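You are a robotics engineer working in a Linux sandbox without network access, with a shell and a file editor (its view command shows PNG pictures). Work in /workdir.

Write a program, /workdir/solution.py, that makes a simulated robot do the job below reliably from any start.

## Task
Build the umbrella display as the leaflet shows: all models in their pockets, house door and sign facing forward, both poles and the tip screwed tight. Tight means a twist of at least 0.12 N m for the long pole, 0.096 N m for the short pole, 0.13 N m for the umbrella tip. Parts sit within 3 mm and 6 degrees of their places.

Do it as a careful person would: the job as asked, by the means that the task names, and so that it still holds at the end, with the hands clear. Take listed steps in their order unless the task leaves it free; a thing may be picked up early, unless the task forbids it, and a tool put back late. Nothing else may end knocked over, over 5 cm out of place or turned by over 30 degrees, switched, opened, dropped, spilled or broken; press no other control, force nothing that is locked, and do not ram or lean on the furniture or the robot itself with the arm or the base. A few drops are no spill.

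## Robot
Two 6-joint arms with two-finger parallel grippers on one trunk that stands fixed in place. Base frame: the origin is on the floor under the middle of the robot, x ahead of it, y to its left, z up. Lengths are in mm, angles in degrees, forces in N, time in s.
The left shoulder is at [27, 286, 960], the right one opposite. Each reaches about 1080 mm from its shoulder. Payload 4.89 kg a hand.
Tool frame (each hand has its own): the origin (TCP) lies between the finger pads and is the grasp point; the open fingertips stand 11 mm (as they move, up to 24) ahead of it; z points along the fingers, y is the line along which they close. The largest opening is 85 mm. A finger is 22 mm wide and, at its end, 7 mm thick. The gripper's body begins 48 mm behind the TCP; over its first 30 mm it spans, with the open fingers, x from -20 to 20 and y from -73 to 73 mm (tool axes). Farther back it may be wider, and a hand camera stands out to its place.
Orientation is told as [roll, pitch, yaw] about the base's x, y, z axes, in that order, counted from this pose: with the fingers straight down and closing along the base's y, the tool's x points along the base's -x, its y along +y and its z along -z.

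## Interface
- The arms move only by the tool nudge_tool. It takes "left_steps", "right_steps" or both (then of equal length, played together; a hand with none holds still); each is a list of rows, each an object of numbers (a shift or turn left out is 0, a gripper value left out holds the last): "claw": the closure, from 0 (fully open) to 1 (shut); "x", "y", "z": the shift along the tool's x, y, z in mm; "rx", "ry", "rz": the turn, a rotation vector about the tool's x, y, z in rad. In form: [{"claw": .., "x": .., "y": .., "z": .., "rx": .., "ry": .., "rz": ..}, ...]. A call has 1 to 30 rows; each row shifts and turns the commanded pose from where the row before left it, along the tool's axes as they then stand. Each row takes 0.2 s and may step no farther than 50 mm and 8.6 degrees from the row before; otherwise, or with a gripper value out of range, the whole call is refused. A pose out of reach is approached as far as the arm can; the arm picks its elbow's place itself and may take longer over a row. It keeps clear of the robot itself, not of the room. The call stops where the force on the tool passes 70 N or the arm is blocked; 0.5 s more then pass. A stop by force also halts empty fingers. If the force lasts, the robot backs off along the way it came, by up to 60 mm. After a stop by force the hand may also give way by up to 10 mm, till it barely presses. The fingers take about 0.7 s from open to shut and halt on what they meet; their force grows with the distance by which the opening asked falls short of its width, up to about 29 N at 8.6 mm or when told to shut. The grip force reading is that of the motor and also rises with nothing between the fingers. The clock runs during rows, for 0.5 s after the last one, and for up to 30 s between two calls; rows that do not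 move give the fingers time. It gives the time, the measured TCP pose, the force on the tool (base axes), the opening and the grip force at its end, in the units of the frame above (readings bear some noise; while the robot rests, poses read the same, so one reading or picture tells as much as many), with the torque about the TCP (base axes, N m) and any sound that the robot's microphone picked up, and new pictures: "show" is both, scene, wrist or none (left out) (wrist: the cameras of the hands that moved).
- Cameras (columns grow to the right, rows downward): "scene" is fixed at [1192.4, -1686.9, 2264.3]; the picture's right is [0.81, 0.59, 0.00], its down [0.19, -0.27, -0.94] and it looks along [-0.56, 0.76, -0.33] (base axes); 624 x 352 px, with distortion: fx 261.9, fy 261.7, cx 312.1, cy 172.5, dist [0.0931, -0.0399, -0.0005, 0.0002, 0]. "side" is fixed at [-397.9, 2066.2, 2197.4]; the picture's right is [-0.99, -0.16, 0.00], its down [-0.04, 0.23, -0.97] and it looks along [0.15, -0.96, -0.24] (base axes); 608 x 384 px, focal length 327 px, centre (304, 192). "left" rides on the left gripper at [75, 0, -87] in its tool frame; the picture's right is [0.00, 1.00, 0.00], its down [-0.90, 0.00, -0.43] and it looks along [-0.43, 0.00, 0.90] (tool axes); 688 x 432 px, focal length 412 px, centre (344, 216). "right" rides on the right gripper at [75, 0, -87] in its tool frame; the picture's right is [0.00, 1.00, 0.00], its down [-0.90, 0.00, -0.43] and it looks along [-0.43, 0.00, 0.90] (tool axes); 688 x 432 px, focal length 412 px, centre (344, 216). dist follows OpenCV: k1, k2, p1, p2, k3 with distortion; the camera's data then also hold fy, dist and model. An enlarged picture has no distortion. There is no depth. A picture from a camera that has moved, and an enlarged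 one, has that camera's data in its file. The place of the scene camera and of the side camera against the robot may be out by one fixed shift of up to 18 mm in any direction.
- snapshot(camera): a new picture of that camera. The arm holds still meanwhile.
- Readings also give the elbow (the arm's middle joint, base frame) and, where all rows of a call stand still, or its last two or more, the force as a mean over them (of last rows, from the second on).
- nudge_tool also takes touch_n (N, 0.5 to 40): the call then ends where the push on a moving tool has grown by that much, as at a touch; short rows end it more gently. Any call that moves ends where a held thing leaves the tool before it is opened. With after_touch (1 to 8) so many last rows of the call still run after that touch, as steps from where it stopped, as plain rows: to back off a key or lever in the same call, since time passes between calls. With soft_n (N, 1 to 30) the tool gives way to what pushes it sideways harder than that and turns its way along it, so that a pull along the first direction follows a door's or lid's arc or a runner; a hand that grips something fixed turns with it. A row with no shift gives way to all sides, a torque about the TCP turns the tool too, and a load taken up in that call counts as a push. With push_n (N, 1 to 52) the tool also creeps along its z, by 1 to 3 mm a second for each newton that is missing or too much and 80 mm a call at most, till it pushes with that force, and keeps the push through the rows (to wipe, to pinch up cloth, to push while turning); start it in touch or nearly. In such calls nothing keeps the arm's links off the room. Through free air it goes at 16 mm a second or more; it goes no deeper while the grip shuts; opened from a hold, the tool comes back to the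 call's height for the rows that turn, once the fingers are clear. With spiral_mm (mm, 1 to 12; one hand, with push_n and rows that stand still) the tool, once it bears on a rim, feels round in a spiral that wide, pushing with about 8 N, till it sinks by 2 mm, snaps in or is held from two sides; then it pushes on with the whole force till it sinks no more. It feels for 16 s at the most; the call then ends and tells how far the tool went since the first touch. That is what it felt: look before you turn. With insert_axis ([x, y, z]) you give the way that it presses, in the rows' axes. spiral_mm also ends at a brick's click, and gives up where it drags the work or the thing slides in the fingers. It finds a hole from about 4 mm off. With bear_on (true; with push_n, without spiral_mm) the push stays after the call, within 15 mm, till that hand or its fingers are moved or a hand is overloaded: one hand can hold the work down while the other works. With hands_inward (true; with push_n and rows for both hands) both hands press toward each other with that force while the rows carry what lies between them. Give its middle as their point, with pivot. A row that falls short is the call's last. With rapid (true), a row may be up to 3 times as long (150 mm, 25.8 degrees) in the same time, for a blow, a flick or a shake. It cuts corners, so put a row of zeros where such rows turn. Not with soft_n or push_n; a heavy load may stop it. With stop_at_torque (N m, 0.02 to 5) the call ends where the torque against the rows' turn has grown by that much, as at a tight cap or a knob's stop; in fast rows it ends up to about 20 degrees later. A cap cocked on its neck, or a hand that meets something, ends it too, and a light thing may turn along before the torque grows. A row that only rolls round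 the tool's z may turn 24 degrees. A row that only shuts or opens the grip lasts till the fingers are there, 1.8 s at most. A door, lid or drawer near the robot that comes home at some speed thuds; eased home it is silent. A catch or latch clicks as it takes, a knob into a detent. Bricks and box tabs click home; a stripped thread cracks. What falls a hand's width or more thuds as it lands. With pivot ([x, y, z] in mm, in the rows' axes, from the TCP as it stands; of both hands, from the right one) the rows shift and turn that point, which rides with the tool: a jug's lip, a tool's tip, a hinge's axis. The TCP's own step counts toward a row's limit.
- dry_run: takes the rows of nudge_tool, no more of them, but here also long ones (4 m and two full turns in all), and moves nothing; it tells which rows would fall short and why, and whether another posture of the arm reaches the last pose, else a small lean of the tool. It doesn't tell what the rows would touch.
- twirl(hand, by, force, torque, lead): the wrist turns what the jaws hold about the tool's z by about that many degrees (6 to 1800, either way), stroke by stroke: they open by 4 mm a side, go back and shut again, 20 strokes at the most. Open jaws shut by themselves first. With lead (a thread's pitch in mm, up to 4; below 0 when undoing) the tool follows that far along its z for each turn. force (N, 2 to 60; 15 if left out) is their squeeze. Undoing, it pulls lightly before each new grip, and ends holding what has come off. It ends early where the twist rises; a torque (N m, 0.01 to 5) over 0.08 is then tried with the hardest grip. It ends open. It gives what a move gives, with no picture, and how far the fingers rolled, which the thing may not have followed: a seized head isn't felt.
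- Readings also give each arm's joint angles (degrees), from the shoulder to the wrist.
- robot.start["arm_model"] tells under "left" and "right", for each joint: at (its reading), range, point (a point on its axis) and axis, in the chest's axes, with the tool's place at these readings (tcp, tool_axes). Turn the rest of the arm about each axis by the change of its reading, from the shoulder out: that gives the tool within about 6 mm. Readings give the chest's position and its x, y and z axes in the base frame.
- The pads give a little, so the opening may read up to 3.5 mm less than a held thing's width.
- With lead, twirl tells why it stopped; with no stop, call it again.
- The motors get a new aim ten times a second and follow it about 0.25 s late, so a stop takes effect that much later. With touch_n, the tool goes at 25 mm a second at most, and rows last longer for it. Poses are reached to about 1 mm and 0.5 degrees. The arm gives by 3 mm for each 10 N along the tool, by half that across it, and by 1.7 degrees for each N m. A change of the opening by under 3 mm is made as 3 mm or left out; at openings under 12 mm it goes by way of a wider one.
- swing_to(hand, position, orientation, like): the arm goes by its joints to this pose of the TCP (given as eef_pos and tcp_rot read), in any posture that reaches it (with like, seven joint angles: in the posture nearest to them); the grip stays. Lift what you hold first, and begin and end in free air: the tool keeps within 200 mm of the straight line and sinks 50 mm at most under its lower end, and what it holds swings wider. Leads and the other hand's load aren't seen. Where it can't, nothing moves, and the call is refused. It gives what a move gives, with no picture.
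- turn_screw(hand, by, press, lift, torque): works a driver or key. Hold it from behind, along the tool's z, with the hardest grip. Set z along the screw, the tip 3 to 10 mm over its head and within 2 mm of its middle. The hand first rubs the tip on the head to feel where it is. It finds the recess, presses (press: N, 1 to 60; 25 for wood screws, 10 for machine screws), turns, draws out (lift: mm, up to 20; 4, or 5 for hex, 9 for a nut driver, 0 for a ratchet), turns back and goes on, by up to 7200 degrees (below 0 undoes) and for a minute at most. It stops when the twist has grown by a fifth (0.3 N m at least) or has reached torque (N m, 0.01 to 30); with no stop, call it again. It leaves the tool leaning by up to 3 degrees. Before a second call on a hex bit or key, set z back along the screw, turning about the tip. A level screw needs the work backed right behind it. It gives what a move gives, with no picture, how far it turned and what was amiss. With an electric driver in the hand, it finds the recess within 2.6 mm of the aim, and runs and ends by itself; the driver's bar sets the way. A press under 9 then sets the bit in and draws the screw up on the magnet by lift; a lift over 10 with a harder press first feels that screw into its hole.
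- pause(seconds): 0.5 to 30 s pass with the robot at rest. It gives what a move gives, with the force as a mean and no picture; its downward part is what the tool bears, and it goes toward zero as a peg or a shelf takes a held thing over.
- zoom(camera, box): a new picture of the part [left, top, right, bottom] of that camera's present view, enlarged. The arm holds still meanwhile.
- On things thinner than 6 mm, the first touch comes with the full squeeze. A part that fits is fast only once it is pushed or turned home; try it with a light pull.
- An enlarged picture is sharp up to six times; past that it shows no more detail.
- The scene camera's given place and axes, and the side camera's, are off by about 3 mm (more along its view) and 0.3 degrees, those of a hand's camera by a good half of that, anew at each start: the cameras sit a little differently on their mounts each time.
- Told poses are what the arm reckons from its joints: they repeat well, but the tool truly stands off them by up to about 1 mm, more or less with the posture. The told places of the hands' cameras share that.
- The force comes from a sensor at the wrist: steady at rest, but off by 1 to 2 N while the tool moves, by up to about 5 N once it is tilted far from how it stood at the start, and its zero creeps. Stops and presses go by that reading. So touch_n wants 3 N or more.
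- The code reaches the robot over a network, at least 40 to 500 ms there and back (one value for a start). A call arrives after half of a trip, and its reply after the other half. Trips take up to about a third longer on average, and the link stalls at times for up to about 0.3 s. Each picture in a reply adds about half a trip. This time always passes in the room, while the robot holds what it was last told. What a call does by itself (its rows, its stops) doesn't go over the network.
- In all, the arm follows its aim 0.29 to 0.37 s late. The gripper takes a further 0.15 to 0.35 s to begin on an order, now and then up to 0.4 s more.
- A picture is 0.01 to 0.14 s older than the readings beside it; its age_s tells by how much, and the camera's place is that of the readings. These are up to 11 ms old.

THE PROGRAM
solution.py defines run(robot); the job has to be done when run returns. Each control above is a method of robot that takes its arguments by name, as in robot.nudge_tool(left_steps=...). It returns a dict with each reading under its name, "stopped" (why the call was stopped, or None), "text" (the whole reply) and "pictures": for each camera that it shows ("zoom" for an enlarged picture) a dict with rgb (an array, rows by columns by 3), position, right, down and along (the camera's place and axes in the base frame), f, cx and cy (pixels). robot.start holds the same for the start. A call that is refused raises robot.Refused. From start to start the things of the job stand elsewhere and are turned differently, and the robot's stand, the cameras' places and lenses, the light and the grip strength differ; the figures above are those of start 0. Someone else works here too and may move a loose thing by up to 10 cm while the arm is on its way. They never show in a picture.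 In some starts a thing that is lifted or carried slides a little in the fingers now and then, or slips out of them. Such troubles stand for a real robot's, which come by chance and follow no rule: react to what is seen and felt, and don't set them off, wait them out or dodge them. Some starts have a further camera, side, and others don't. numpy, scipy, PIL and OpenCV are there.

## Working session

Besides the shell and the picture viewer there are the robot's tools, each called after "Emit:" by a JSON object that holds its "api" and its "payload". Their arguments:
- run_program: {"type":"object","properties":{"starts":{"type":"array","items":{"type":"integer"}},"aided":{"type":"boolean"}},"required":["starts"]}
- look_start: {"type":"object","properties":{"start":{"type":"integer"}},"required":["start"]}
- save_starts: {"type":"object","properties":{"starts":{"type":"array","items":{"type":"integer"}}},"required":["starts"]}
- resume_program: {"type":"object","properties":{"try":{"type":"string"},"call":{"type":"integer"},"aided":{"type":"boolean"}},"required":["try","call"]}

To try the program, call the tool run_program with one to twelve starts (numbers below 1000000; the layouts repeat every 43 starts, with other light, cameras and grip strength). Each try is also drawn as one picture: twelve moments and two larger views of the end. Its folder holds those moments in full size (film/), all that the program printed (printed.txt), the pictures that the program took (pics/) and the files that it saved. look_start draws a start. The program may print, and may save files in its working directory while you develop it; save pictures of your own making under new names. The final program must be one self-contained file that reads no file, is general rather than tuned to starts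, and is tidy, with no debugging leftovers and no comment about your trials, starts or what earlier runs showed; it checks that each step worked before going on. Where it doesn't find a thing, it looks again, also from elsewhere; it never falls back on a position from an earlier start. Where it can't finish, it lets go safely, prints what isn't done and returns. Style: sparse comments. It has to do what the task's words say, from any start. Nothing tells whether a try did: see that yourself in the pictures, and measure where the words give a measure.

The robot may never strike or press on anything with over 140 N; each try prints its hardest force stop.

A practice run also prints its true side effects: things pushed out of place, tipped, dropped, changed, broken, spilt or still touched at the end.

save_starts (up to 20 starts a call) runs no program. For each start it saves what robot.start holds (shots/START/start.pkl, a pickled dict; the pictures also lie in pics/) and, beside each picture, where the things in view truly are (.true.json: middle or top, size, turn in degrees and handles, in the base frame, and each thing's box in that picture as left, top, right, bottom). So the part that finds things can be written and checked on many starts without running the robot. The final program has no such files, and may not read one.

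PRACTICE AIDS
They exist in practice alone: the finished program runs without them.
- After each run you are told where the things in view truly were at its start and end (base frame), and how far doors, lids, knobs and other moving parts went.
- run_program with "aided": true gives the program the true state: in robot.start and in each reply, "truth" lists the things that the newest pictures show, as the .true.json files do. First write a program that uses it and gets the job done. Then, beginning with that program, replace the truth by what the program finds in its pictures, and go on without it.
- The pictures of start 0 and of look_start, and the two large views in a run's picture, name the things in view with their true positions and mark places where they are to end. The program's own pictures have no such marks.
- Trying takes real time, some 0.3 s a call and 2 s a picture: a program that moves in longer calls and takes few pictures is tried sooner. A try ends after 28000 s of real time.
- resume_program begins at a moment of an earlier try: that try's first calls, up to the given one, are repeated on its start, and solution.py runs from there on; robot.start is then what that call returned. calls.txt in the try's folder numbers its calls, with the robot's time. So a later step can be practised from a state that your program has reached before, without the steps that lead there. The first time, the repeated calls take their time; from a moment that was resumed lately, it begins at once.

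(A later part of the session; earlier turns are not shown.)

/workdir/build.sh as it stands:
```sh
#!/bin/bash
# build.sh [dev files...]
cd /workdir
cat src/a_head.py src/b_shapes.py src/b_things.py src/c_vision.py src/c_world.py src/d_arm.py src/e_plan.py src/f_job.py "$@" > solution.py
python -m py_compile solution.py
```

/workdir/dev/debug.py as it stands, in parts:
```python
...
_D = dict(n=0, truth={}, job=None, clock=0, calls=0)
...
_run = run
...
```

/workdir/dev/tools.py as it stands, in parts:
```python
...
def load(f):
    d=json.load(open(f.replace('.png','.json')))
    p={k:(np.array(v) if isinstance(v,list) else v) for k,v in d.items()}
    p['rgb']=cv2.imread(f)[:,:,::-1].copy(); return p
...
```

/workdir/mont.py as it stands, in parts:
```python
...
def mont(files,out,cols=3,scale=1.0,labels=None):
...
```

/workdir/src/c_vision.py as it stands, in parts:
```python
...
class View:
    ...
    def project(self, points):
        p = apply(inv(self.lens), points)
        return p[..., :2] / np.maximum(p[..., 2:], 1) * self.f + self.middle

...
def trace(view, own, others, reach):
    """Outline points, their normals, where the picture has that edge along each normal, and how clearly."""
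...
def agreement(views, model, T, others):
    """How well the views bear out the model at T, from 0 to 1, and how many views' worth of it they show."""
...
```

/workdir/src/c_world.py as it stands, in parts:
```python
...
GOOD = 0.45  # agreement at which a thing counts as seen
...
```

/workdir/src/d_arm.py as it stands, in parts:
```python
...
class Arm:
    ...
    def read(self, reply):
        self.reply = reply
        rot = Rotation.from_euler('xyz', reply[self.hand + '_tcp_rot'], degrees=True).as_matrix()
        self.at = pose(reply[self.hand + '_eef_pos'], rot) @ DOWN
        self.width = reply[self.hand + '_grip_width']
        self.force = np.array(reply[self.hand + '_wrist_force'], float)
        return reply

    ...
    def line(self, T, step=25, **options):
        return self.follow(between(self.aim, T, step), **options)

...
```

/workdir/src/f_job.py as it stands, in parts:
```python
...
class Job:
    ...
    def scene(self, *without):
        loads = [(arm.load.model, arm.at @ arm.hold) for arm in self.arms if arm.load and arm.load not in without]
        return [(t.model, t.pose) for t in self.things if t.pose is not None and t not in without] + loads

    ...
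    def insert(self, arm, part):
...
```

```bash
cd /workdir && cat src/f_job.py dev/debug.py
```

```text
# ---------------------------------------------------------------- the job

LENS = np.array([75.0, 0, -87])
CANOPY_LEAD = 2  # degrees by which tightening the tip is allowed to drag the canopy round
ATTEMPTS = 10


class Job:
    def __init__(self, robot):
        self.robot = robot
        self.arms = self.left, self.right = Arm(robot, 'left'), Arm(robot, 'right')
        self.base, self.board, self.parts = make_kit()
        self.base.fixed = True
        self.leaflet = make_leaflet()
        self.things = [self.base, self.leaflet, self.board, *self.parts]
        self.clutter = np.zeros(MAP_SIZE, bool)
        self.table_top = None
        self.rooms = {}

    def scene(self, *without):
        loads = [(arm.load.model, arm.at @ arm.hold) for arm in self.arms if arm.load and arm.load not in without]
        return [(t.model, t.pose) for t in self.things if t.pose is not None and t not in without] + loads

    def room(self, *without):
        placed = [t for t in self.things if t.pose is not None and t not in without]
        key = tuple((t.name, t.pose.round(2).tobytes()) for t in placed)
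        if key not in self.rooms:
            self.rooms = {key: Room([(t.model, t.pose) for t in placed], self.clutter)}
        return self.rooms[key]

    # ---- moving

    def travel(self, arm, goal):
        way = route(arm, self.room(), goal)
        if way is None:
            raise Trouble('no clear way for the %s hand' % arm.hand)
        stopped = arm.follow(way)
        if stopped:
            raise Trouble(stopped)

    def park(self, arm):
        home = shift(400, 620 * arm.side, 1100) @ turn('z', 25 * arm.side) @ DOWN
        if gap(arm.at, home) > 10:
            self.travel(arm, home)

    def go(self, arm, goal):
        self.park(self.right if arm is self.left else self.left)
        self.travel(arm, goal)

    def rise(self, arm, height=HOVER):
        reachable = [h for h in (height, height * 0.7, height * 0.4) if arm.joints(shift(z=h) @ arm.aim, 4) is not None]
        stopped = arm.line(shift(z=max(reachable, default=20)) @ arm.aim, 10)
        if stopped:
            raise Trouble(stopped)

    def let_go(self, arm):
        part = arm.load
        part.pose, arm.load = arm.at @ arm.hold, None
        arm.grip(arm.grip_width + 6)
        self.rise(arm)

    # ---- looking

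    def snap(self, arm):
        return View(self.robot.snapshot(camera=arm.hand)['pictures'][arm.hand], arm)

    def look(self, arm, part=None):
        """A new view; things other than the part that it shows to have moved are found again."""
        view = self.snap(arm)
        if not self.track_base(view):
            raise Trouble('the base is not where it was')
        for thing in [self.board, *self.parts]:
            if thing is part or thing.fixed or thing.pose is None:
                continue
            others = self.scene(thing)
            score, shown = agreement([view], thing.model, thing.pose, others)
            if shown > 0.6 and score < 0.15:
                score, T = search(thing, [view], others, self.hints(thing))
                if score > GOOD + 0.1:
                    thing.pose = T
        return view

    def hints(self, thing):
        poses = [] if thing.pose is None else [thing.pose]
        if thing.name.endswith('pole') and self.board.pose is not None:
            poses += [self.board.pose @ shift(x, 0, 10) for x in (-PEG_STEP, 0, PEG_STEP)]
        return poses

    def move_base(self, T):
        move = T @ inv(self.base.pose)
        for thing in self.things:
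            if thing.fixed:
                thing.pose = move @ thing.pose

    def track_base(self, view):
        """Fits the base and what is built on it to the view; False if it should be in view and is not."""
        built = [t for t in self.things if t.fixed]
        others = self.scene(*built)
        if agreement([view], self.base.model, self.base.pose, self.scene(self.base))[1] < 0.2:
            return True
        before = self.base.pose
        for searching in (False, True):
            T = search(self.base, [view], others)[1] if searching else before
            if T is None:
                break
            self.move_base(shift(*T[:2, 3], TABLE) @ turn('z', heading(T)))
            move = align([view], [(t.model, t.pose) for t in built], others, self.base.pose, (4, 4, 0.7, 0.2, 0.2, 3))
            self.move_base(move @ self.base.pose)
            if agreement([view], self.base.model, self.base.pose, self.scene(self.base))[0] > 0.35:
                return True
        self.move_base(before)
        return False

    def sweep(self, round_):
        """Views of the whole work top; later rounds look from other sides."""
        views = []
        stations = (320, 480, 640, 800) if round_ == 0 else (780, 620, 460)
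        for x, (arm, y) in product(stations, ((self.left, 280), (self.right, -110))):
            yaw = (0, 100, -100)[round_ % 3]
            self.travel(arm, shift(x, y + 60 * arm.side * (round_ > 0), 1080) @ turn('z', yaw) @ DOWN)
            views.append(self.snap(arm))
        return views

    def calibrate(self, arm):
        """Finds how the camera truly sits on the hand, from views all round the base."""
        for _ in range(3):
            options = list(vantages(arm, self.room(), self.base.pose[:3, 3] + (0, 0, BASE_TOP), 180, (0, 15, 30, 45)))
            chosen = [T for _, T in options[:1]]
            while 0 < len(chosen) < 6:
                chosen.append(max(options, key=lambda o: min(angle(o[1], T) + 2 * abs(o[0] - lean_of(T)) for T in chosen) - o[0])[1])
            views = []
            for T in sorted(chosen, key=lambda T: arm.joints(T)[5]):
                self.go(arm, T)
                views.append(self.snap(arm))
            built = [t for t in self.things if t.fixed]
            before = arm.lens_fix
            self.move_base(align(views, [(t.model, t.pose) for t in built], self.scene(*built), self.base.pose,
                                 (5, 5, 0.3, 0.1, 0.1, 3), (8, 4, 2, 1, 0.6, 0.6), arm) @ self.base.pose)
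            if all(agreement([v], self.base.model, self.base.pose, self.scene(self.base))[0] > GOOD for v in views):
                arm.calibrated = True
                return views
            arm.lens_fix = before
            self.find_base()
        raise Trouble('the camera could not be calibrated')

    def find_base(self):
        others = self.scene(*[t for t in self.things if t.fixed])
        for round_ in range(3):
            views = self.sweep(round_)
            for arm in self.arms:
                if arm.table_colour is None:
                    arm.table_colour = np.median([v.rgb[:300:4, ::4] for v in views if v.arm is arm], axis=(0, 1, 2))
            score, T = search(self.base, views, others)
            if score > 0.25:
                if self.base.pose is None:
                    self.base.pose = T
                self.move_base(T)
                return views
        raise Trouble('the base was not found')

    def survey(self):
        views = self.find_base()
        own = [(self.base.model, self.base.pose)]
        for arm in self.arms:
            align([v for v in views if v.arm is arm], own, [], self.base.pose, (0.1,) * 6, (6, 3, 1.5, 1), arm)
        self.leaflet.pose = find_leaflet(views, self.base.pose, self.scene())
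        for thing in sorted([self.board, *self.parts], key=lambda t: -t.model.radius):
            self.find(thing, views, 0.3)
        self.clutter, self.rooms = find_clutter(views, self.scene()), {}
        corners = np.vstack([apply(t.pose, t.model.corners) for t in self.things if t.pose is not None and t is not self.leaflet])
        self.table_top = cv2.convexHull((corners[:, 1::-1] - MAP_ORIGIN[::-1]).astype(np.int32))
        self.calibrate(self.left)

    def find(self, thing, views, least):
        others = self.scene(thing)
        results = [search(thing, views, others, self.hints(thing))]
        if results[0][0] < 0.7 and len(thing.rests) > 1 or thing.name == 'tip':
            results.append(search(thing, views, others, fallen=True))
        score, T = max(results, key=lambda r: r[0])
        if T is not None:
            leaning = refine(thing, T, views, others, LEANING)
            if leaning[0] > score + (0.05 if len(views) > 1 else 0.15):
                score, T = leaning
        if score > least:
            thing.pose = T
        return score

    def view_of(self, part, stand_off, earlier):
        """Takes a view of the part from the best side that the earlier views have not used."""
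        centre = apply(part.pose, part.model.centre)
        targets = apply(part.pose, part.skin[::max(len(part.skin) // 50, 1)])
        others, options = self.scene(part), []
        for arm in self.arms:
            for lean, T in vantages(arm, self.room(), centre, stand_off):
                eye = apply(T, LENS)
                distances = norm(targets - eye)
                hidden = (cast(eye, (targets - eye) / distances[:, None], others)[0] < distances - 1).mean()
                cost = lean / 15 + 6 * hidden + angle(T, arm.at) / 200 + gap(T, arm.at) / 600 + 1.5 * (arm is self.right)
                cost += sum(max(0, 3 - norm(eye - v.lens[:3, 3]) / 50) for v in earlier)
                if part.two_faced:
                    cost -= 6 * min(abs((centre - eye) @ part.pose[:3, Y]) / norm(centre - eye), 0.55)
                options.append((cost, arm, T))
        if not options:
            if stand_off > 350:
                raise Trouble('no camera gets a view of the %s' % part.name)
            return self.view_of(part, stand_off + 50, earlier)
        _, arm, T = min(options, key=lambda o: o[0])
        self.go(arm, T)
        if arm.width < 80:
            arm.grip(85)
        return self.look(arm, part)

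    def inspect(self, part):
        """Looks till the part's pose is certain, wherever it has got to; returns the views that show it."""
        near = 75 + part.model.radius * 0.8
        for round_ in range(4):
            views = []
            for stand_off in (near, near, 260, near, near) if part.pose is not None else ():
                views.append(self.view_of(part, stand_off, views))
                before = part.pose
                score = self.find(part, views[-1:], GOOD)
                if score <= GOOD:
                    continue
                if stand_off > near or gap(before, part.pose) > 40:
                    views = []
                    continue
                if score < 0.65 and len(views) > 1:
                    score = self.find(part, views[-2:], GOOD) + 0.15
                if score >= 0.65 and (not part.two_faced or facing(part, part.pose, views[-1:], self.scene(part)) > 35):
                    return views[-1:]
            part.pose = None
            if round_ < 3:
                self.find(part, self.sweep(round_), 0.3)
        raise Trouble('the %s was not found' % part.name)

    def check_hold(self, arm, view):
        """Measures how the load sits in the fingers."""
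        part = arm.load
        if abs(arm.width - arm.grip_width) > 3:
            raise Trouble('the %s has slipped from its grip' % part.name)
        others, frame = self.scene(part), view.tool @ shift(z=fingertip(arm.width) - 8)

        def fit(move, spread):
            start = frame @ move @ inv(frame) @ view.tool @ arm.hold
            T = align([view], [(part.model, start)], others, frame, spread, (4, 2, 1, 0.6, 0.6)) @ start
            if not part.period:
                T = T @ turn('z', -heading(inv(start) @ T))
            return agreement([view], part.model, T, others)[0], T

        score, T = fit(np.eye(4), (1, 0.5, 1, 0.5, 1.5, 0.8))
        if score < 0.6 or gap(T, view.tool @ arm.hold) > 1.5:
            moves = [np.eye(4)] + [shift(x, 0, z) @ turn('y', a) for x, z, a in product((-5, 0, 5), (0, 6), (-12, 0, 12)) if score < 0.6]
            loose = max((fit(move, (5, 0.7, 5, 2, 12, 3)) for move in moves), key=lambda r: r[0])
            if loose[0] > score + 0.02:
                score, T = loose
        if score < 0.35:
            raise Trouble('the %s is not seen in the hand' % part.name)
        arm.hold = inv(view.tool) @ T

    # ---- handling

    def seats(self, part):
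        """The poses in which the part may be let go on the base; a thread holds it above its seat."""
        seat = self.base.pose @ part.seat @ shift(z=THREAD_RUN if part.torque else 0)
        return [seat @ turn('z', yaw + CANOPY_LEAD * (part.name == 'canopy')) for yaw in range(0, 360, part.period or 10)]

    def offset(self, part, T):
        """How far T is beside and above the part's seat, how far it leans and how far it is turned."""
        E = inv(self.base.pose @ part.seat) @ T
        spin = (heading(E) + part.period / 2) % part.period - part.period / 2 if part.period else 0
        return norm(E[:2, 3]), E[2, 3], math.degrees(math.acos(min(E[2, 2], 1))), abs(spin)

    def is_home(self, part):
        beside, above, lean, spin = self.offset(part, part.pose)
        return beside < 2.3 and abs(above) < 1.8 and lean < 4 and spin < 5

    def is_on_thread(self, part):
        beside, above, lean, _ = self.offset(part, part.pose)
        return part.torque and beside < 2.5 and -2 < above < THREAD_RUN + 2.2 and lean < 12

    def stopovers(self, part, rests, count):
        """Poses on free table, handy for both arms."""
        free = np.zeros(MAP_SIZE, np.uint8)
        cv2.fillConvexPoly(free, self.table_top, 1)
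        room = cv2.distanceTransform((self.room(part).heights[1] <= TABLE).astype(np.uint8), cv2.DIST_L2, 5)
        reach = norm(part.model.corners - part.model.centre).max()
        x, y = np.mgrid[:MAP_SIZE[0], :MAP_SIZE[1]] + MAP_ORIGIN[:, None, None]
        cost = np.hypot(x - 520, y - 60) / 8 + np.maximum(reach + 55 - room, 0)
        cost[(cv2.distanceTransform(free, cv2.DIST_L2, 5) < 0.6 * reach + 5) | (room < reach + 6)] = np.inf
        goals = []
        for _ in range(count):
            cell = np.unravel_index(cost.argmin(), cost.shape)
            if np.isfinite(cost[cell]):
                for rest, yaw in product(rests, range(0, 360, 30)):
                    middle = apply(rest, part.model.centre)
                    goals.append(shift(x[cell], y[cell], TABLE) @ turn('z', yaw) @ shift(-middle[0], -middle[1]) @ rest)
                cost[np.hypot(x - x[cell], y - y[cell]) < 70] = np.inf
        return goals

    def plan_stopover(self, part):
        """A move to where the part can be taken better: upright if possible, else one turn nearer to that."""
        room, upright = self.room(part), self.stopovers(part, part.rests[:1], 2)
        plan = part.name != 'tip' and plan_move(self.arms, room, part, part.pose, upright)
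        goals = self.stopovers(part, part.rests[1:], 1)
        while not plan and goals:
            plan = plan_move(self.arms, room, part, part.pose, goals)
            if plan is None:
                break
            if not any(plan_move(self.arms, room, part, plan.goal, onward) for onward in (self.seats(part), upright)):
                goals, plan = [G for G in goals if G is not plan.goal], None
        return plan

    def transfer(self, part, views):
        plan = plan_move(self.arms, self.room(part), part, part.pose, self.seats(part))
        direct = plan is not None and plan.cost < 12
        if not direct:
            detour = self.plan_stopover(part)
            plan, direct = (detour, False) if detour and not (plan and plan.cost < detour.cost + 4) else (plan, True)
        if not plan:
            raise Trouble('no hand can take the %s' % part.name)
        if direct and not plan.arm.calibrated:
            self.calibrate(plan.arm)
            return
        self.take(part, plan, views)
        if direct:
            self.insert(plan.arm, part)
        else:
            self.set_down(plan.arm, [plan.goal])

    def follow_up(self, part, pick, views):
        """The pick pose put right by new views of the part."""
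        score, T = refine(part, part.pose, views, self.scene(part), (3, 3, 0.7, 0.5, 0.5, 4))
        if score < 0.4 or gap(T, part.pose) > 6:
            raise Trouble('the %s has moved' % part.name)
        move = T @ inv(part.pose)
        centre = apply(part.pose, part.model.centre)
        part.pose = T
        return pose(apply(move, centre)) @ turn('z', heading(move)) @ pose(-centre) @ pick

    def take(self, part, plan, views):
        arm, pick, part.pose = plan.arm, plan.pick, plan.lying
        ideal = inv(pick) @ part.pose
        top = apply(part.pose, part.model.corners)[:, 2].max()
        height = max(top + 8 - (pick @ shift(z=fingertip(plan.grip.width)))[2, 3], 30)
        self.go(arm, shift(z=min(height, HOVER)) @ pick)
        arm.grip(plan.opening)
        pick = self.follow_up(part, pick, [self.look(arm, part)])
        arm.toward(shift(z=arm.at[2, 3] - pick[2, 3]) @ pick, 5)
        if arm.toward(pick, 4, touch_n=6):
            if arm.at[2, 3] - pick[2, 3] > 2:
                raise Trouble('the fingers met something on the way to the %s' % part.name)
            pick = shift(z=arm.at[2, 3] + 1 - pick[2, 3]) @ pick
        view = self.look(arm, part)
        better = self.follow_up(part, pick, [view])
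        arm.settle(shift(*(better - pick)[:2, 3]) @ pick)
        arm.grip(0)
        if not -4.5 < arm.width - plan.grip.width < 3:
            arm.grip(plan.opening)
            raise Trouble('the fingers did not shut on the %s as they should' % part.name)
        slip = untwist(inv(arm.at) @ levelled(part, part.pose) @ inv(ideal)) * (1, 0, 1, 0, 1, 0)
        arm.load, arm.hold, arm.grip_width, part.pose = part, twist(slip) @ ideal, arm.width, None
        self.rise(arm, 30)

    def lower(self, arm, T):
        """Lowers the hand to T or to a touch, and takes the push off again; returns whether it touched."""
        free = arm.force[2]
        touched = arm.toward(T, 1.2, touch_n=4.5)
        self.ease(arm, free)
        return touched

    def ease(self, arm, free):
        push = arm.force[2] - free
        if push > 4:
            arm.line(shift(z=0.25 * (push - 3)) @ arm.aim, 1)

    def bring(self, arm, goals, height):
        """Brings the load over the best of the goals and measures it there; returns that goal's index."""
        part = arm.load
        for _ in range(3):
            roll = arm.joints(arm.aim, 4)
            options = goals()
            goal = placing(arm, self.room(), part, arm.hold, arm.grip_width, options, 0 if roll is None else roll[5])[1]
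            if goal is None:
                raise Trouble('the %s can not be set down as it is held' % part.name)
            index = next(i for i, G in enumerate(options) if G is goal)
            over = shift(z=height) @ goal @ inv(arm.hold)
            self.go(arm, self.beside(arm, over) if part.name == 'canopy' and height > 40 else over)
            self.check_hold(arm, self.look(arm))
            now = shift(z=height) @ goals()[index] @ inv(arm.hold)
            if gap(now, over) < 5 and angle(now, over) < 3:
                if gap(arm.at, now) > 20:
                    self.travel(arm, now)
                return index
        raise Trouble('the %s keeps moving' % part.name)

    def beside(self, arm, T):
        """A pose near T from which the camera sees the base past a wide load."""
        options = [T @ shift(y=side) for side in (150, -150)]
        options = [U for U in options if arm.joints(U) is not None and route(arm, self.room(), U)
                   and self.room().above(apply(U @ arm.hold, arm.load.skin), 25, 10)]
        return min(options, key=lambda U: gap(U, arm.at), default=T)

    def set_down(self, arm, goals):
        goal = goals[self.bring(arm, lambda: goals, 25)]
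        arm.toward(shift(z=4) @ goal @ inv(arm.hold), 4, touch_n=6)
        self.lower(arm, shift(z=-2) @ goal @ inv(arm.hold))
        self.let_go(arm)

    def insert(self, arm, part):
        floor = THREAD_RUN if part.torque else 0
        for attempt in range(3):
            index = self.bring(arm, lambda: self.seats(part), part.entry + 22)

            def over(height):
                return shift(z=height) @ self.seats(part)[index] @ inv(arm.hold)

            def left_to_go():
                self.check_hold(arm, self.look(arm))
                return self.offset(part, arm.at @ arm.hold)[1] - floor

            arm.toward(over(part.entry + 20), 5)
            if arm.toward(over(part.entry + 4), 3, touch_n=5):
                raise Trouble('the %s met something above its place' % part.name)
            self.check_hold(arm, self.look(arm))
            arm.settle(over(part.entry + 2.5))
            free = arm.force[2]
            self.lower(arm, shift(z=-part.entry - 4.5) @ arm.at)
            short = left_to_go()
            if short > 1.3:
                arm.press(8, 2 + attempt)
                self.ease(arm, free)
                short = left_to_go()
            if short < 1.7 or part.entry - short > 7:
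                break
            self.rise(arm, 15)
        else:
            raise Trouble('the %s does not go in' % part.name)
        E = inv(self.base.pose @ part.seat) @ arm.at
        if part.torque and lean_of(E) < 1.5 and norm(apply(E, (0, 0, 20))[:2]) < 1:
            part.pose, arm.load = arm.at @ arm.hold, None
            self.turn_home(arm, part)
        else:
            self.let_go(arm)

    def screw(self, part):
        """Takes hold of a part that stands on its thread, from straight above, and tightens it."""
        grip, room = part.grips[0], self.room(part)
        above = max(self.offset(part, part.pose)[1], 0)
        reach = shift(z=above - THREAD_RUN + grip.point[2] - grip.depths[0] + fingertip(grip.width)) @ DOWN
        for arm in self.arms:
            goal = placing(arm, room, part, inv(reach), grip.width + 6, self.seats(part))[1]
            if goal is not None:
                break
        else:
            raise Trouble('no hand reaches over the %s' % part.name)
        spot = inv(self.base.pose) @ goal @ reach
        self.go(arm, shift(z=HOVER) @ goal @ reach)
        arm.grip(grip.width + 14)
        self.look(arm, part)
        arm.toward(shift(z=HOVER - 2) @ self.base.pose @ spot, 5)
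        if arm.toward(self.base.pose @ spot, 4, touch_n=5):
            raise Trouble('the fingers met something beside the %s' % part.name)
        arm.settle(self.base.pose @ spot)
        arm.grip(0)
        if abs(arm.width - grip.width) > 4:
            arm.grip(grip.width + 14)
            raise Trouble('the fingers did not find the %s' % part.name)
        self.turn_home(arm, part)

    def turn_home(self, arm, part):
        for _ in range(2):
            reply = arm.read(self.robot.twirl(hand=arm.hand, by=1020, force=15, torque=part.torque, lead=PITCH))
            arm.aim = arm.at.copy()
            part.tight = 'torque asked for' in reply['text']
            if part.tight or reply['stopped']:
                break
        part.pose = self.base.pose @ part.seat
        arm.grip(part.grips[0].width + 14)
        self.rise(arm)

    def recover(self):
        """Gets the hands free and clear after a trouble."""
        for arm in self.arms:
            arm.aim = arm.at.copy()
            if arm.load and arm.width < arm.grip_width - 8:
                part, arm.load = arm.load, None
                part.pose = pose(np.r_[(arm.at @ arm.hold)[:2, 3], TABLE])
            if arm.at[2, 3] < 1000:
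                self.rise(arm)
            if arm.load:
                arm.grip_width = arm.width
                self.set_down(arm, self.stopovers(arm.load, arm.load.rests, 2))

    def install(self, part):
        for _ in range(ATTEMPTS):
            try:
                if any(arm.load for arm in self.arms):
                    self.recover()
                views = self.inspect(part)
                if self.is_home(part) and (part.tight or not part.torque):
                    part.fixed = True
                    return True
                if self.is_on_thread(part):
                    self.screw(part)
                else:
                    part.tight = False
                    self.transfer(part, views)
            except (Trouble, self.robot.Refused) as why:
                print('%s: %s' % (part.name, why))
                try:
                    self.recover()
                    if 'base' in str(why):
                        self.find_base()
                except (Trouble, self.robot.Refused) as why:
                    print('%s: %s' % (part.name, why))
        return False


def run(robot):
    job = Job(robot)
    try:
        job.survey()
        for part in job.parts:
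            if not job.install(part) and part.seat[2, 3] >= BASE_TOP:
                break
        for arm in job.arms:
            job.park(arm)
    except (Trouble, robot.Refused) as why:
        print('Stopped:', why)
    missing = [part.name for part in job.parts if not part.fixed]
    print('Not done: ' + ', '.join(missing) if missing else 'The display is built.')


# ================= DEBUG (dev builds only)
import time as _time, pickle as _pickle, os as _os
np.set_printoptions(precision=2, suppress=True, linewidth=200)
_D = dict(n=0, truth={}, job=None, clock=0, calls=0)
_NAME = {'base': 'display base', 'house': 'display house', 'boat': 'display boat', 'sign': 'display sign', 'car': 'display car', 'canopy': 'umbrella canopy', 'tip': 'umbrella tip'}
def _p(*a): print('[%3d %4.0fs]' % (_D['calls'], _D['clock']), *a, flush=True)
def _tw(T): return np.r_[T[:3, 3], np.degrees(untwist(T)[3:])].round(2)
def _err(t):
    x = _D['truth'].get(_NAME.get(t.name, t.name))
    if not x or t.pose is None: return ''
    return 'true %s yaw %s tilt %s; est-true %s' % (x['centre'], x['yaw'], x['tilt'], (apply(t.pose, t.model.centre) - x['centre']).round(1))
class _Robot:
    def __init__(s, r): s.r = r; s.start = r.start; s.Refused = r.Refused
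    def __getattr__(s, k):
        def f(**kw):
            out = getattr(s.r, k)(**kw); _D['calls'] += 1; _D['clock'] = out.get('clock', _D['clock'])
            for t in out.get('truth', []): _D['truth'][t['name']] = t
            if k == 'twirl' or 'push_n' in kw: _p('   ', k, {a: b for a, b in kw.items() if 'steps' not in a and a != 'insert_axis'}, out['text'].split('\n')[0][:230], '|', [(a, out[a]) for a in out if 'rolled' in a or 'went' in a], out.get('left_eef_pos'))
            elif out.get('stopped'): _p('    stopped:', out['stopped'][:150], out.get('left_eef_pos'), out.get('left_wrist_force'))
            for a in out:
                if 'sound' in a or 'heard' in a: _p('    sound', out[a])
            return out
        return f
def _wrap(cls, name, after=None, before=None):
    f = getattr(cls, name)
    def g(self, *a, **k):
        if before: before(self, *a, **k)
        r = f(self, *a, **k)
        if after: after(self, r, *a, **k)
        return r
    setattr(cls, name, g)
def _overlay(job, view, *a):
    _D['job'] = job
    im = view.rgb[:, :, ::-1].copy(); sc = job.scene()
    for i, own in enumerate(sc):
        if own[0] is job.leaflet.model: continue
        p = outline(view, [own], sc[:i] + sc[i + 1:])[0]
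        if len(p): im[view.index(view.project(p))] = (255, 0, 255)
    cv2.imwrite('o%03d.jpg' % _D['calls'], im[::-1, ::-1])
_wrap(Job, 'look', lambda j, v, *a: _overlay(j, v))
_wrap(Job, 'survey', lambda j, r: [_p(t.name, None if t.pose is None else _tw(t.pose), _err(t)) for t in j.things])
_wrap(Job, 'calibrate', lambda j, r, arm: _p('calibrated', arm.hand, _tw(arm.lens_fix), _tw(j.base.pose)))
_wrap(Job, 'find', lambda j, r, t, v, least: j.table_top is not None and _p('  find', t.name, '%.2f' % r, v[-1].arm.hand, None if t.pose is None else _tw(t.pose), 'off', None if t.pose is None else np.round(j.offset(t, t.pose), 1), _err(t)))
_wrap(Job, 'take', lambda j, r, p, pl, *a: _p('  took', p.name, 'width', pl.arm.width), lambda j, p, pl, *a: _p('  plan', p.name, pl.arm.hand, 'cost %.1f' % pl.cost, 'grip', pl.grip.axis, pl.grip.width, 'open', pl.opening, 'lean %.0f/%.0f' % (lean_of(pl.pick), lean_of(pl.goal @ inv(pl.lying) @ pl.pick)), 'goal', pl.goal[:3, 3]))
_wrap(Job, 'check_hold', lambda j, r, arm, v: (_overlay(j, v), _p('  hold', _tw(inv(_D['hold']) @ arm.hold), 'q %.2f' % agreement([v], arm.load.model, v.tool @ arm.hold, j.scene(arm.load))[0], 'off', _tw(inv(j.base.pose @ arm.load.seat) @ arm.at @ arm.hold)[:3], 'base', _tw(j.base.pose)[[0, 1, 2, 5]], 'F', arm.force)), lambda j, arm, v: _D.update(hold=arm.hold))
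_wrap(Job, 'install', lambda j, r, p: _p('INSTALLED' if r else 'FAILED', p.name, 'cpu %.0f' % _time.process_time()), lambda j, p: _p('==', p.name))
_run = run
def run(robot):
    for t in robot.start.get('truth', []): _D['truth'][t['name']] = t
    _run(_Robot(robot))
```

Emit:
{"api": "run_program", "payload": {"starts": [0], "aided": true}}

```text
start 0: the program ran to its end; ended at 179 s after 103 calls; force stops 0; side effects: none; picture: runs/017_start0/film.png
truly, at the start (base frame, mm): display house middle [889.0, -81.0, 763.0], turned -31.0 degrees; display boat middle [614.0, -132.0, 755.0], turned -130.0 degrees; display car middle [618.0, 133.0, 755.0], turned 160.0 degrees; display sign middle [587.0, 315.0, 760.0], turned -137.0 degrees; foot ring middle [638.0, -65.0, 745.0], turned -6.0 degrees; umbrella canopy middle [798.0, 382.0, 768.0], turned -161.0 degrees; long pole middle [763.0, -153.0, 789.0], turned -106.0 degrees; short pole middle [777.0, -103.0, 788.0], turned -106.0 degrees; umbrella tip middle [787.0, -215.0, 755.0], turned 27.0 degrees; display base middle [770.0, 105.0, 759.0], turned -90.0 degrees; pole board middle [777.0, -103.0, 753.0], turned -106.0 degrees
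truly, at the end (base frame, mm): display house middle [889.0, -81.0, 763.0], turned -31.0 degrees; display boat middle [614.0, -132.0, 755.0], turned -130.0 degrees; display car middle [618.0, 133.0, 755.0], turned 160.0 degrees; display sign middle [587.0, 315.0, 760.0], turned -137.0 degrees; umbrella canopy middle [798.0, 382.0, 768.0], turned -161.0 degrees; long pole middle [763.0, -153.0, 789.0], turned -106.0 degrees; short pole middle [777.0, -103.0, 788.0], turned -106.0 degrees; umbrella tip middle [787.0, -215.0, 755.0], turned 27.0 degrees; pole board middle [777.0, -103.0, 753.0], turned -106.0 degrees; display base middle [770.0, 105.0, 759.0], turned -90.0 degrees; antenna middle [795.0, 525.0, 778.0], turned -90.0 degrees; memory stick middle [725.0, 525.0, 773.0], turned -90.0 degrees; leaflet middle [1084.0, 103.0, 873.0], turned -83.0 degrees; driving monitor middle [825.0, 580.0, 768.0], turned -90.0 degrees; plug-in holder middle [760.0, 558.0, 750.0], turned -90.0 degrees; driving monitor middle [760.0, 580.0, 768.0], turned -90.0 degrees
Stopped: the camera could not be calibrated
Not done: house, boat, sign, car, foot ring, long pole, short pole, canopy, tip
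```

```bash
cd /workdir && ls runs/017_start0 runs/017_start0/pics | head -80; cat runs/017_start0/printed.txt; cat runs/017_start0/calls.txt | cut -c1-160 | head -60; cat dev/lib.py dev/t_survey.py mont.py
```

```text
runs/017_start0:
calls.txt
film
film.png
pics
printed.txt
solution.py

runs/017_start0/pics:
000_left.json
000_left.png
000_right.json
000_right.png
000_scene.json
000_scene.png
000_side.json
000_side.png
002_left.json
002_left.png
005_right.json
005_right.png
007_left.json
007_left.png
009_right.json
009_right.png
012_left.json
012_left.png
014_right.json
014_right.png
016_left.json
016_left.png
019_right.json
019_right.png
024_left.json
024_left.png
026_left.json
026_left.png
029_left.json
029_left.png
031_left.json
031_left.png
034_left.json
034_left.png
036_left.json
036_left.png
039_left.json
039_left.png
041_right.json
041_right.png
044_left.json
044_left.png
046_right.json
046_right.png
048_left.json
048_left.png
051_right.json
051_right.png
053_left.json
053_left.png
055_right.json
055_right.png
060_left.json
060_left.png
062_left.json
062_left.png
064_left.json
064_left.png
067_left.json
067_left.png
070_left.json
070_left.png
072_left.json
072_left.png
075_left.json
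075_left.png
077_right.json
077_right.png
079_left.json
079_left.png
082_right.json
Stopped: the camera could not be calibrated
Not done: house, boat, sign, car, foot ring, long pole, short pole, canopy, tip
1 2.5 s nudge_tool
2 2.6 s snapshot
3 6.1 s nudge_tool
4 6.1 s snapshot
5 8.0 s nudge_tool
6 8.0 s snapshot
7 9.7 s nudge_tool
8 9.7 s snapshot
9 11.4 s nudge_tool
10 11.4 s snapshot
11 13.1 s nudge_tool
12 13.2 s snapshot
13 15.1 s nudge_tool
14 15.1 s snapshot
15 17.0 s nudge_tool
16 17.0 s snapshot
17 47.5 s nudge_tool
18 53.3 s nudge_tool
19 53.4 s snapshot
20 56.7 s nudge_tool
21 56.7 s snapshot
22 58.6 s nudge_tool
23 58.6 s snapshot
24 61.7 s nudge_tool
25 61.8 s snapshot
26 64.2 s nudge_tool
27 64.3 s snapshot
28 67.6 s nudge_tool
29 67.6 s snapshot
30 71.7 s nudge_tool
31 71.7 s snapshot
32 75.2 s nudge_tool
33 75.2 s snapshot
34 76.9 s nudge_tool
35 77.0 s snapshot
36 78.7 s nudge_tool
37 78.7 s snapshot
38 80.4 s nudge_tool
39 80.4 s snapshot
40 82.1 s nudge_tool
41 82.2 s snapshot
42 84.0 s nudge_tool
43 84.1 s snapshot
44 86.0 s nudge_tool
45 86.0 s snapshot
46 94.2 s nudge_tool
47 100.0 s nudge_tool
48 100.1 s snapshot
49 103.4 s nudge_tool
50 103.4 s snapshot
51 105.3 s nudge_tool
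52 105.3 s snapshot
53 108.4 s nudge_tool
54 108.5 s snapshot
55 111.1 s nudge_tool
56 111.1 s snapshot
57 114.4 s nudge_tool
58 114.5 s snapshot
59 118.4 s nudge_tool
60 118.5 s snapshot
import pickle,glob,sys,time
sys.path.insert(0,'.')
from mont import mont
from types import SimpleNamespace as NS
for _f in ('src/a_head.py','src/b_shapes.py','src/b_things.py','src/c_vision.py','src/c_world.py','src/d_arm.py','src/e_plan.py','src/f_job.py','dev/models0.py'): exec(open(_f).read())
np.set_printoptions(precision=2,suppress=True,linewidth=200)
FILES=sorted(glob.glob('runs/01[56]_start*/data.pkl'),key=lambda f:int(f.split('start')[1].split('/')[0]))
def loadrun(f):
    d=pickle.load(open(f,'rb')); arms={}
    for h in('left','right'):
        arms[h]=NS(hand=h,lens_fix=np.eye(4),table_colour=np.median(np.vstack([e['pic']['rgb'][:300].reshape(-1,3) for e in d['data'] if e['tag']=='survey' and e['hand']==h]),0))
    V={}
    for e in d['data']:
        a=arms[e['hand']]; a.at=e['tool']; a.width=e['width']
        V.setdefault(e['tag'],[]).append(View(e['pic'],a))
    return NS(arms=arms,views=V,truth=d['truth'],start=d['start'],name=f.split('/')[1][4:])
def draw(view,own,others,reach=1.0,k=1):
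    im=cv2.resize(view.rgb[:,:,::-1].copy(),None,fx=k,fy=k,interpolation=cv2.INTER_CUBIC)
    p,n,t,w,d=trace(view,own,others,reach); u=view.project(p); q=u+n*(t-(u*n).sum(1))[:,None]
    for a,b,ww,dd in zip(u,q,w,d):
        cv2.circle(im,tuple(np.rint((a+.5)*k-.5).astype(int)),1 if k>1 else 0,(0,255,255) if dd else (255,255,0),-1)
        if ww>.12: cv2.line(im,tuple(np.rint((a+.5)*k-.5).astype(int)),tuple(np.rint((b+.5)*k-.5).astype(int)),(255,0,255),1)
    return im[::-1,::-1]
exec(open('dev/lib.py').read())
NAME={'base':'display base','pole board':'pole board','house':'display house','boat':'display boat','sign':'display sign','car':'display car','foot ring':'foot ring','long pole':'long pole','short pole':'short pole','canopy':'umbrella canopy','tip':'umbrella tip'}
ims=[]
for f in FILES:
    r=loadrun(f); t0=time.time(); V=r.views['survey']
    base,board,parts=make_kit(); K={p.name:p for p in [base,board]+parts}; sc=[]; line=r.name+' '
    for n in ('base','leaflet','canopy','pole board','long pole','short pole','sign','house','boat','car','foot ring','tip'):
        if n=='leaflet':
            Lf=find_leaflet(V,base.pose,sc); sc.append((make_leaflet(),Lf)); l=inv(base.pose)@Lf
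            line+='LF(%.0f,%.0f,%.1f) '%(l[0,3],l[1,3],heading(l))
            if 'leaflet' in r.truth: line+='true'+str(apply(inv(Lf),r.truth['leaflet']['centre']))+' %.1f '%(r.truth['leaflet']['yaw']-heading(Lf))
            continue
        p=K[n]; hints=[board.pose@shift(x,0,10) for x in(-52,0,52)] if 'pole' in n and p is not board else []
        q,T=search(p,V,sc,hints,n=='tip'); p.pose=T
        if T is None: line+='%s NONE '%n; continue
        sc.append((p.model,T)); t=r.truth.get(NAME[n])
        e=norm((apply(T,p.model.centre)-t['centre'])[:2]) if t else -1; a=((heading(T)-t['yaw']+p.period/2)%p.period-p.period/2) if p.period and t else 0
        line+='%s %.2f%s '%(n[:5],q,'' if e<4.5 and abs(a)<3 else '!!(%.0f,%.0f)'%(e,a))
    t1=time.time(); cl=find_clutter(V,sc); t2=time.time(); room=Room(sc,cl)
    print(line,'%.1fs %.1f %.1f'%(t1-t0,t2-t1,time.time()-t2))
    im=cv2.applyColorMap(np.clip(np.sqrt(room.heights[1]-740)*16,0,255).astype(np.uint8),cv2.COLORMAP_TURBO)[::-1,::-1][100:1100,100:1400]
    ims.append(cv2.resize(im,None,fx=.32,fy=.32,interpolation=cv2.INTER_AREA))
mont(ims,'pics/m.png',4)
import sys,cv2,numpy as np
def mont(files,out,cols=3,scale=1.0,labels=None):
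    ims=[cv2.imread(f) if isinstance(f,str) else f for f in files]
    h=max(i.shape[0] for i in ims); w=max(i.shape[1] for i in ims)
    rows=(len(ims)+cols-1)//cols
    M=np.zeros((rows*h,cols*w,3),np.uint8)
    for k,i in enumerate(ims):
        i=i.copy()
        lab=labels[k] if labels else (files[k] if isinstance(files[k],str) else str(k))
        cv2.putText(i,lab[-34:],(3,14),0,0.5,(0,255,255),1)
        M[k//cols*h:k//cols*h+i.shape[0],k%cols*w:k%cols*w+i.shape[1]]=i
    if scale!=1: M=cv2.resize(M,None,fx=scale,fy=scale,interpolation=cv2.INTER_AREA if scale<1 else cv2.INTER_CUBIC)
    cv2.imwrite(out,M)
if __name__=='__main__':
    mont(sys.argv[4:],sys.argv[1],int(sys.argv[2]),float(sys.argv[3]))
```

View /workdir/runs/017_start0/film.png

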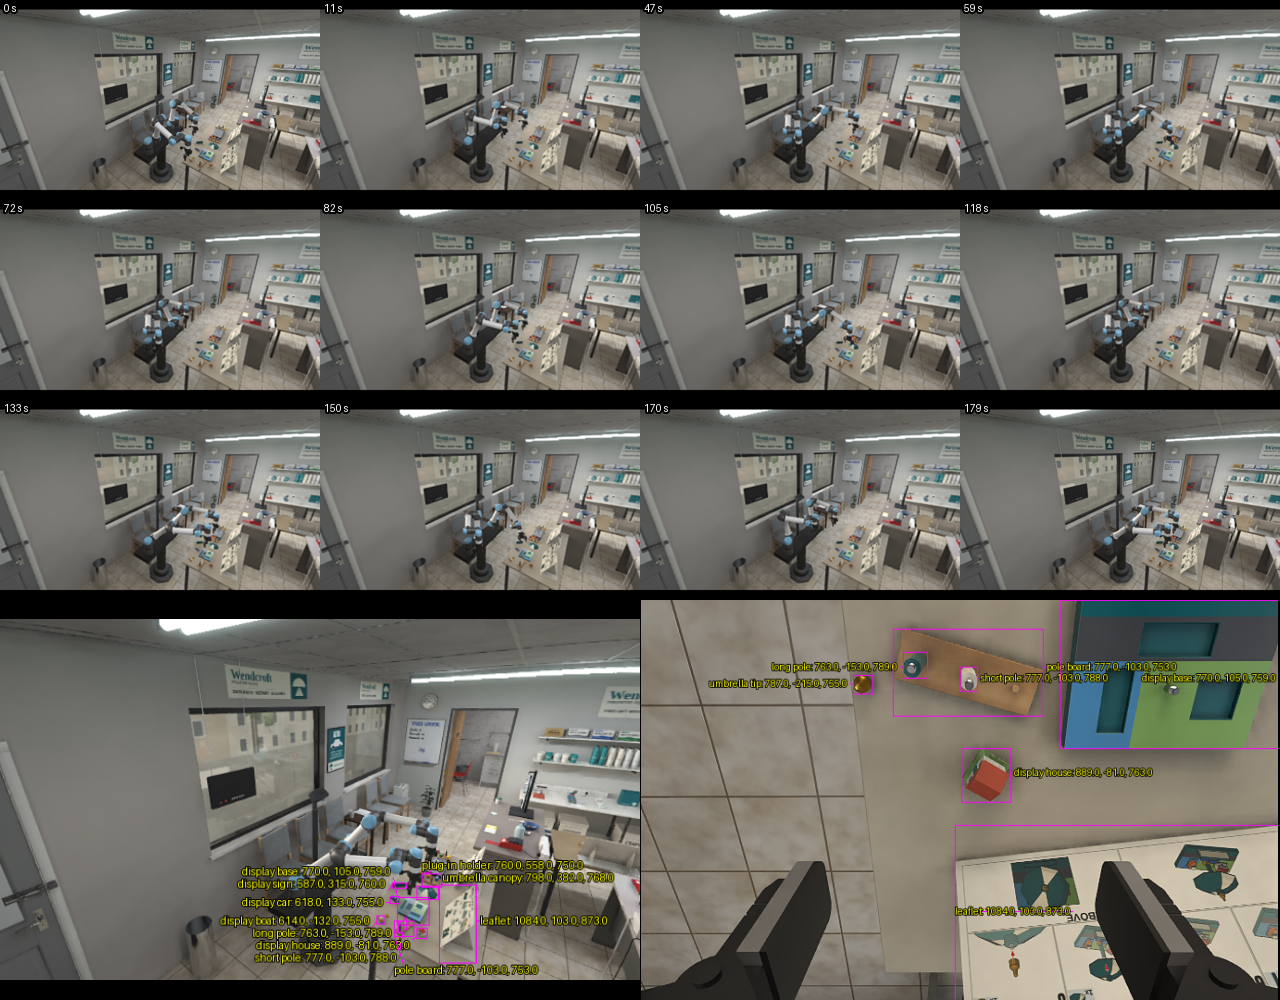

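```bash
cd /workdir && python - <<'E'
import re
s=open('dev/debug.py').read()
s=s.replace("""            for t in out.get('truth', []): _D['truth'][t['name']] = t
            if k ==""","""            for t in out.get('truth', []): _D['truth'][t['name']] = t
            _rec(k, kw, out)
            if k ==""")
s=s.replace("class _Robot:","""def _rec(k, kw, out):
    if _D.get('replay'): return
    o = dict(out); o['pictures'] = {c: {a: b for a, b in p.items() if a != 'rgb'} for c, p in out.get('pictures', {}).items()}
    with open('replies.pkl', 'ab') as f: _pickle.dump((k, kw, o), f)
class _Robot:""")
s=s.replace("    _run(_Robot(robot))","    _rec('start', {}, robot.start)\n    _run(_Robot(robot))")
open('dev/debug.py','w').write(s)
E
cat > dev/replay.py <<'E'
# exec after setting RUN; gives Fake robot; play(RUN, upto) runs the current source against the recorded replies
import pickle,glob,sys,time,os
sys.path.insert(0,'/workdir')
from mont import mont
for _f in ('src/a_head.py','src/b_shapes.py','src/b_things.py','src/c_vision.py','src/c_world.py','src/d_arm.py','src/e_plan.py','src/f_job.py'): exec(compile(open('/workdir/'+_f).read(),_f,'exec'))
np.set_printoptions(precision=2,suppress=True,linewidth=200)
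class Done(BaseException): pass
def records(run):
    out=[]
    with open(run+'/replies.pkl','rb') as f:
        while True:
            try: out.append(pickle.load(f))
            except EOFError: break
    pics=[p for p in sorted(glob.glob(run+'/pics/*.png'),key=lambda p:int(os.path.basename(p).split('_')[0])) if not os.path.basename(p).startswith('000')]
    for k,kw,o in out[1:]:
        for c,p in o['pictures'].items(): p['file']=pics.pop(0)
    return out
class Fake:
    class Refused(Exception): pass
    def __init__(s,run,upto=10**9):
        s.rec=records(run); s.start=s.rec[0][2]; s.i=0; s.upto=upto
    def __getattr__(s,k):
        def f(**kw):
            s.i+=1
            if s.i>=len(s.rec) or s.i>s.upto: raise Done()
            k2,kw2,o=s.rec[s.i]
            if k2!=k: print('DIVERGED at',s.i,k,k2); raise Done()
            for c,p in o['pictures'].items(): p['rgb']=cv2.imread(p['file'])[:,:,::-1]
            return o
        return f
def draw(view,own,others,reach=1.0,k=1):
    im=cv2.resize(view.rgb[:,:,::-1].copy(),None,fx=k,fy=k,interpolation=cv2.INTER_CUBIC)
    p,n,t,w,d=trace(view,own,others,reach); u=view.project(p); q=u+n*(t-(u*n).sum(1))[:,None]
    for a,b,ww,dd in zip(u,q,w,d):
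        cv2.circle(im,tuple(np.rint((a+.5)*k-.5).astype(int)),1 if k>1 else 0,(0,255,255) if dd else (255,255,0),-1)
        if ww>.12: cv2.line(im,tuple(np.rint((a+.5)*k-.5).astype(int)),tuple(np.rint((b+.5)*k-.5).astype(int)),(255,0,255),1)
    return np.ascontiguousarray(im[::-1,::-1])
E
python - <<'E'
import sys; sys.path.insert(0,'/workdir')
from mont import mont
import cv2
mont([cv2.imread('/workdir/runs/017_start0/pics/%03d_left.png'%i)[::-1,::-1] for i in (24,26,29,31,34,36)],'/workdir/pics/m.png',3,0.7)
E
```

```text
(no output)
```

View /workdir/pics/m.png

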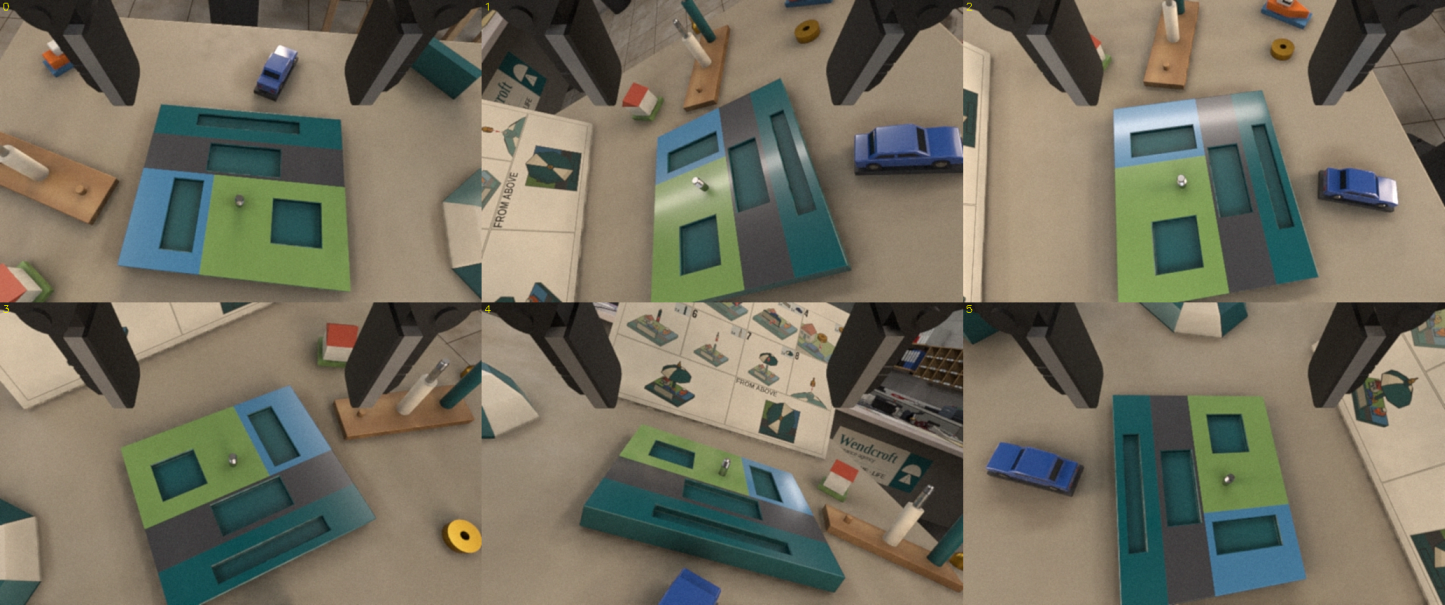

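```bash
cd /workdir && python - <<'E'
s=open('src/f_job.py').read()
s=s.replace("""            if all(agreement([v], self.base.model, self.base.pose, self.scene(self.base))[0] > GOOD for v in views):
""","""            scores = [agreement([v], self.base.model, self.base.pose, self.scene(self.base))[0] for v in views]
            print(scores)
            if min(scores) > 0.15 and np.median(scores) > 0.35:
""")
open('src/f_job.py','w').write(s)
E
./build.sh dev/debug.py
```

```text
(no output)
```

Emit:
{"api": "run_program", "payload": {"starts": [0], "aided": true}}

```text
start 0: the program crashed; ended at 358 s after 190 calls; force stops 0; side effects: ud house is still touched; picture: runs/018_start0/film.png
truly, at the start (base frame, mm): display house middle [889.0, -81.0, 763.0], turned -31.0 degrees; display boat middle [614.0, -132.0, 755.0], turned -130.0 degrees; display car middle [618.0, 133.0, 755.0], turned 160.0 degrees; display sign middle [587.0, 315.0, 760.0], turned -137.0 degrees; foot ring middle [638.0, -65.0, 745.0], turned -6.0 degrees; umbrella canopy middle [798.0, 382.0, 768.0], turned -161.0 degrees; long pole middle [763.0, -153.0, 789.0], turned -106.0 degrees; short pole middle [777.0, -103.0, 788.0], turned -106.0 degrees; umbrella tip middle [787.0, -215.0, 755.0], turned 27.0 degrees; display base middle [770.0, 105.0, 759.0], turned -90.0 degrees; pole board middle [777.0, -103.0, 753.0], turned -106.0 degrees
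truly, at the end (base frame, mm): display house middle [589.0, 31.0, 785.0], turned -29.0 degrees; display boat middle [614.0, -132.0, 755.0], turned -130.0 degrees; display car middle [618.0, 133.0, 755.0], turned 160.0 degrees; display sign middle [587.0, 315.0, 760.0], turned -137.0 degrees; umbrella canopy middle [798.0, 382.0, 768.0], turned -161.0 degrees; long pole middle [763.0, -153.0, 789.0], turned -106.0 degrees; short pole middle [777.0, -103.0, 788.0], turned -106.0 degrees; display base middle [770.0, 105.0, 759.0], turned -90.0 degrees; pole board middle [777.0, -103.0, 753.0], turned -106.0 degrees
.1
Traceback (most recent call last):
  File "solution.py", line 1520, in run
    _run(_Robot(robot))
    ~~~~^^^^^^^^^^^^^^^
  File "solution.py", line 1455, in run
    if not job.install(part) and part.seat[2, 3] >= BASE_TOP:
           ~~~~~~~~~~~^^^^^^
  File "solution.py", line 1497, in g
    r = f(self, *a, **k)
  File "solution.py", line 1438, in install
    self.transfer(part, views)
    ~~~~~~~~~~~~~^^^^^^^^^^^^^
  File "solution.py", line 1259, in transfer
    self.set_down(plan.arm, [plan.goal])
    ~~~~~~~~~~~~~^^^^^^^^^^^^^^^^^^^^^^^
  File "solution.py", line 1335, in set_down
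    goal = goals[self.bring(arm, lambda: goals, 25)]
                 ~~~~~~~~~~^^^^^^^^^^^^^^^^^^^^^^^^
  File "solution.py", line 1319, in bring
    self.check_hold(arm, self.look(arm))
    ~~~~~~~~~~~~~~~^^^^^^^^^^^^^^^^^^^^^
  File "solution.py", line 1498, in g
    if after: after(self, r, *a, **k)
              ~~~~~^^^^^^^^^^^^^^^^^^
  File "solution.py", line 1514, in <lambda>
    _wrap(Job, 'check_hold', lambda j, r, arm, v: (_overlay(j, v), _p('  hold', _tw(inv(_D['hold']) @ arm.hold), 'q %.2f' % agreement([v], arm.load.model, v.tool @ arm.hold, j.scene(arm.load))[0], 'off', _tw(inv(j.base.pose @ arm.load.seat) @ arm.at @ arm.hold)[:3], 'base', _tw(j.base.pose)[[0, 1, 2, 5]], 'F', arm.force)), lambda j, arm, v: _D.update(hold=arm.hold))
                                                                                                                                                                                                            ~~~^^^^^^^^^^^^^^^^^^^^^^^^^^^^^^^^^^^^^^^^^^^^^^^^^^^^^^
  File "solution.py", line 1471, in _tw
    def _tw(T): return np.r_[T[:3, 3], np.degrees(untwist(T)[3:])].round(2)
                                                  ~~~~~~~^^^
  File "solution.py", line 48, in untwist
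    return np.r_[T[:3, 3], Rotation.from_matrix(T[:3, :3]).as_rotvec()]
                           ~~~~~~~~~~~~~~~~~~~~^^^^^^^^^^^
  File "scipy/spatial/transform/_rotation.pyx", line 1143, in scipy.spatial.transform._rotation.Rotation.from_matrix
ValueError: Non-positive determinant (left-handed or null coordinate frame) in rotation matrix 0: [[-2.19e+92 -1.25e+92  2.41e+89]
 [ 4.38e+94  2.51e+94 -4.82e+91]
 [-2.09e+92 -1.20e+92  2.30e+89]].
```

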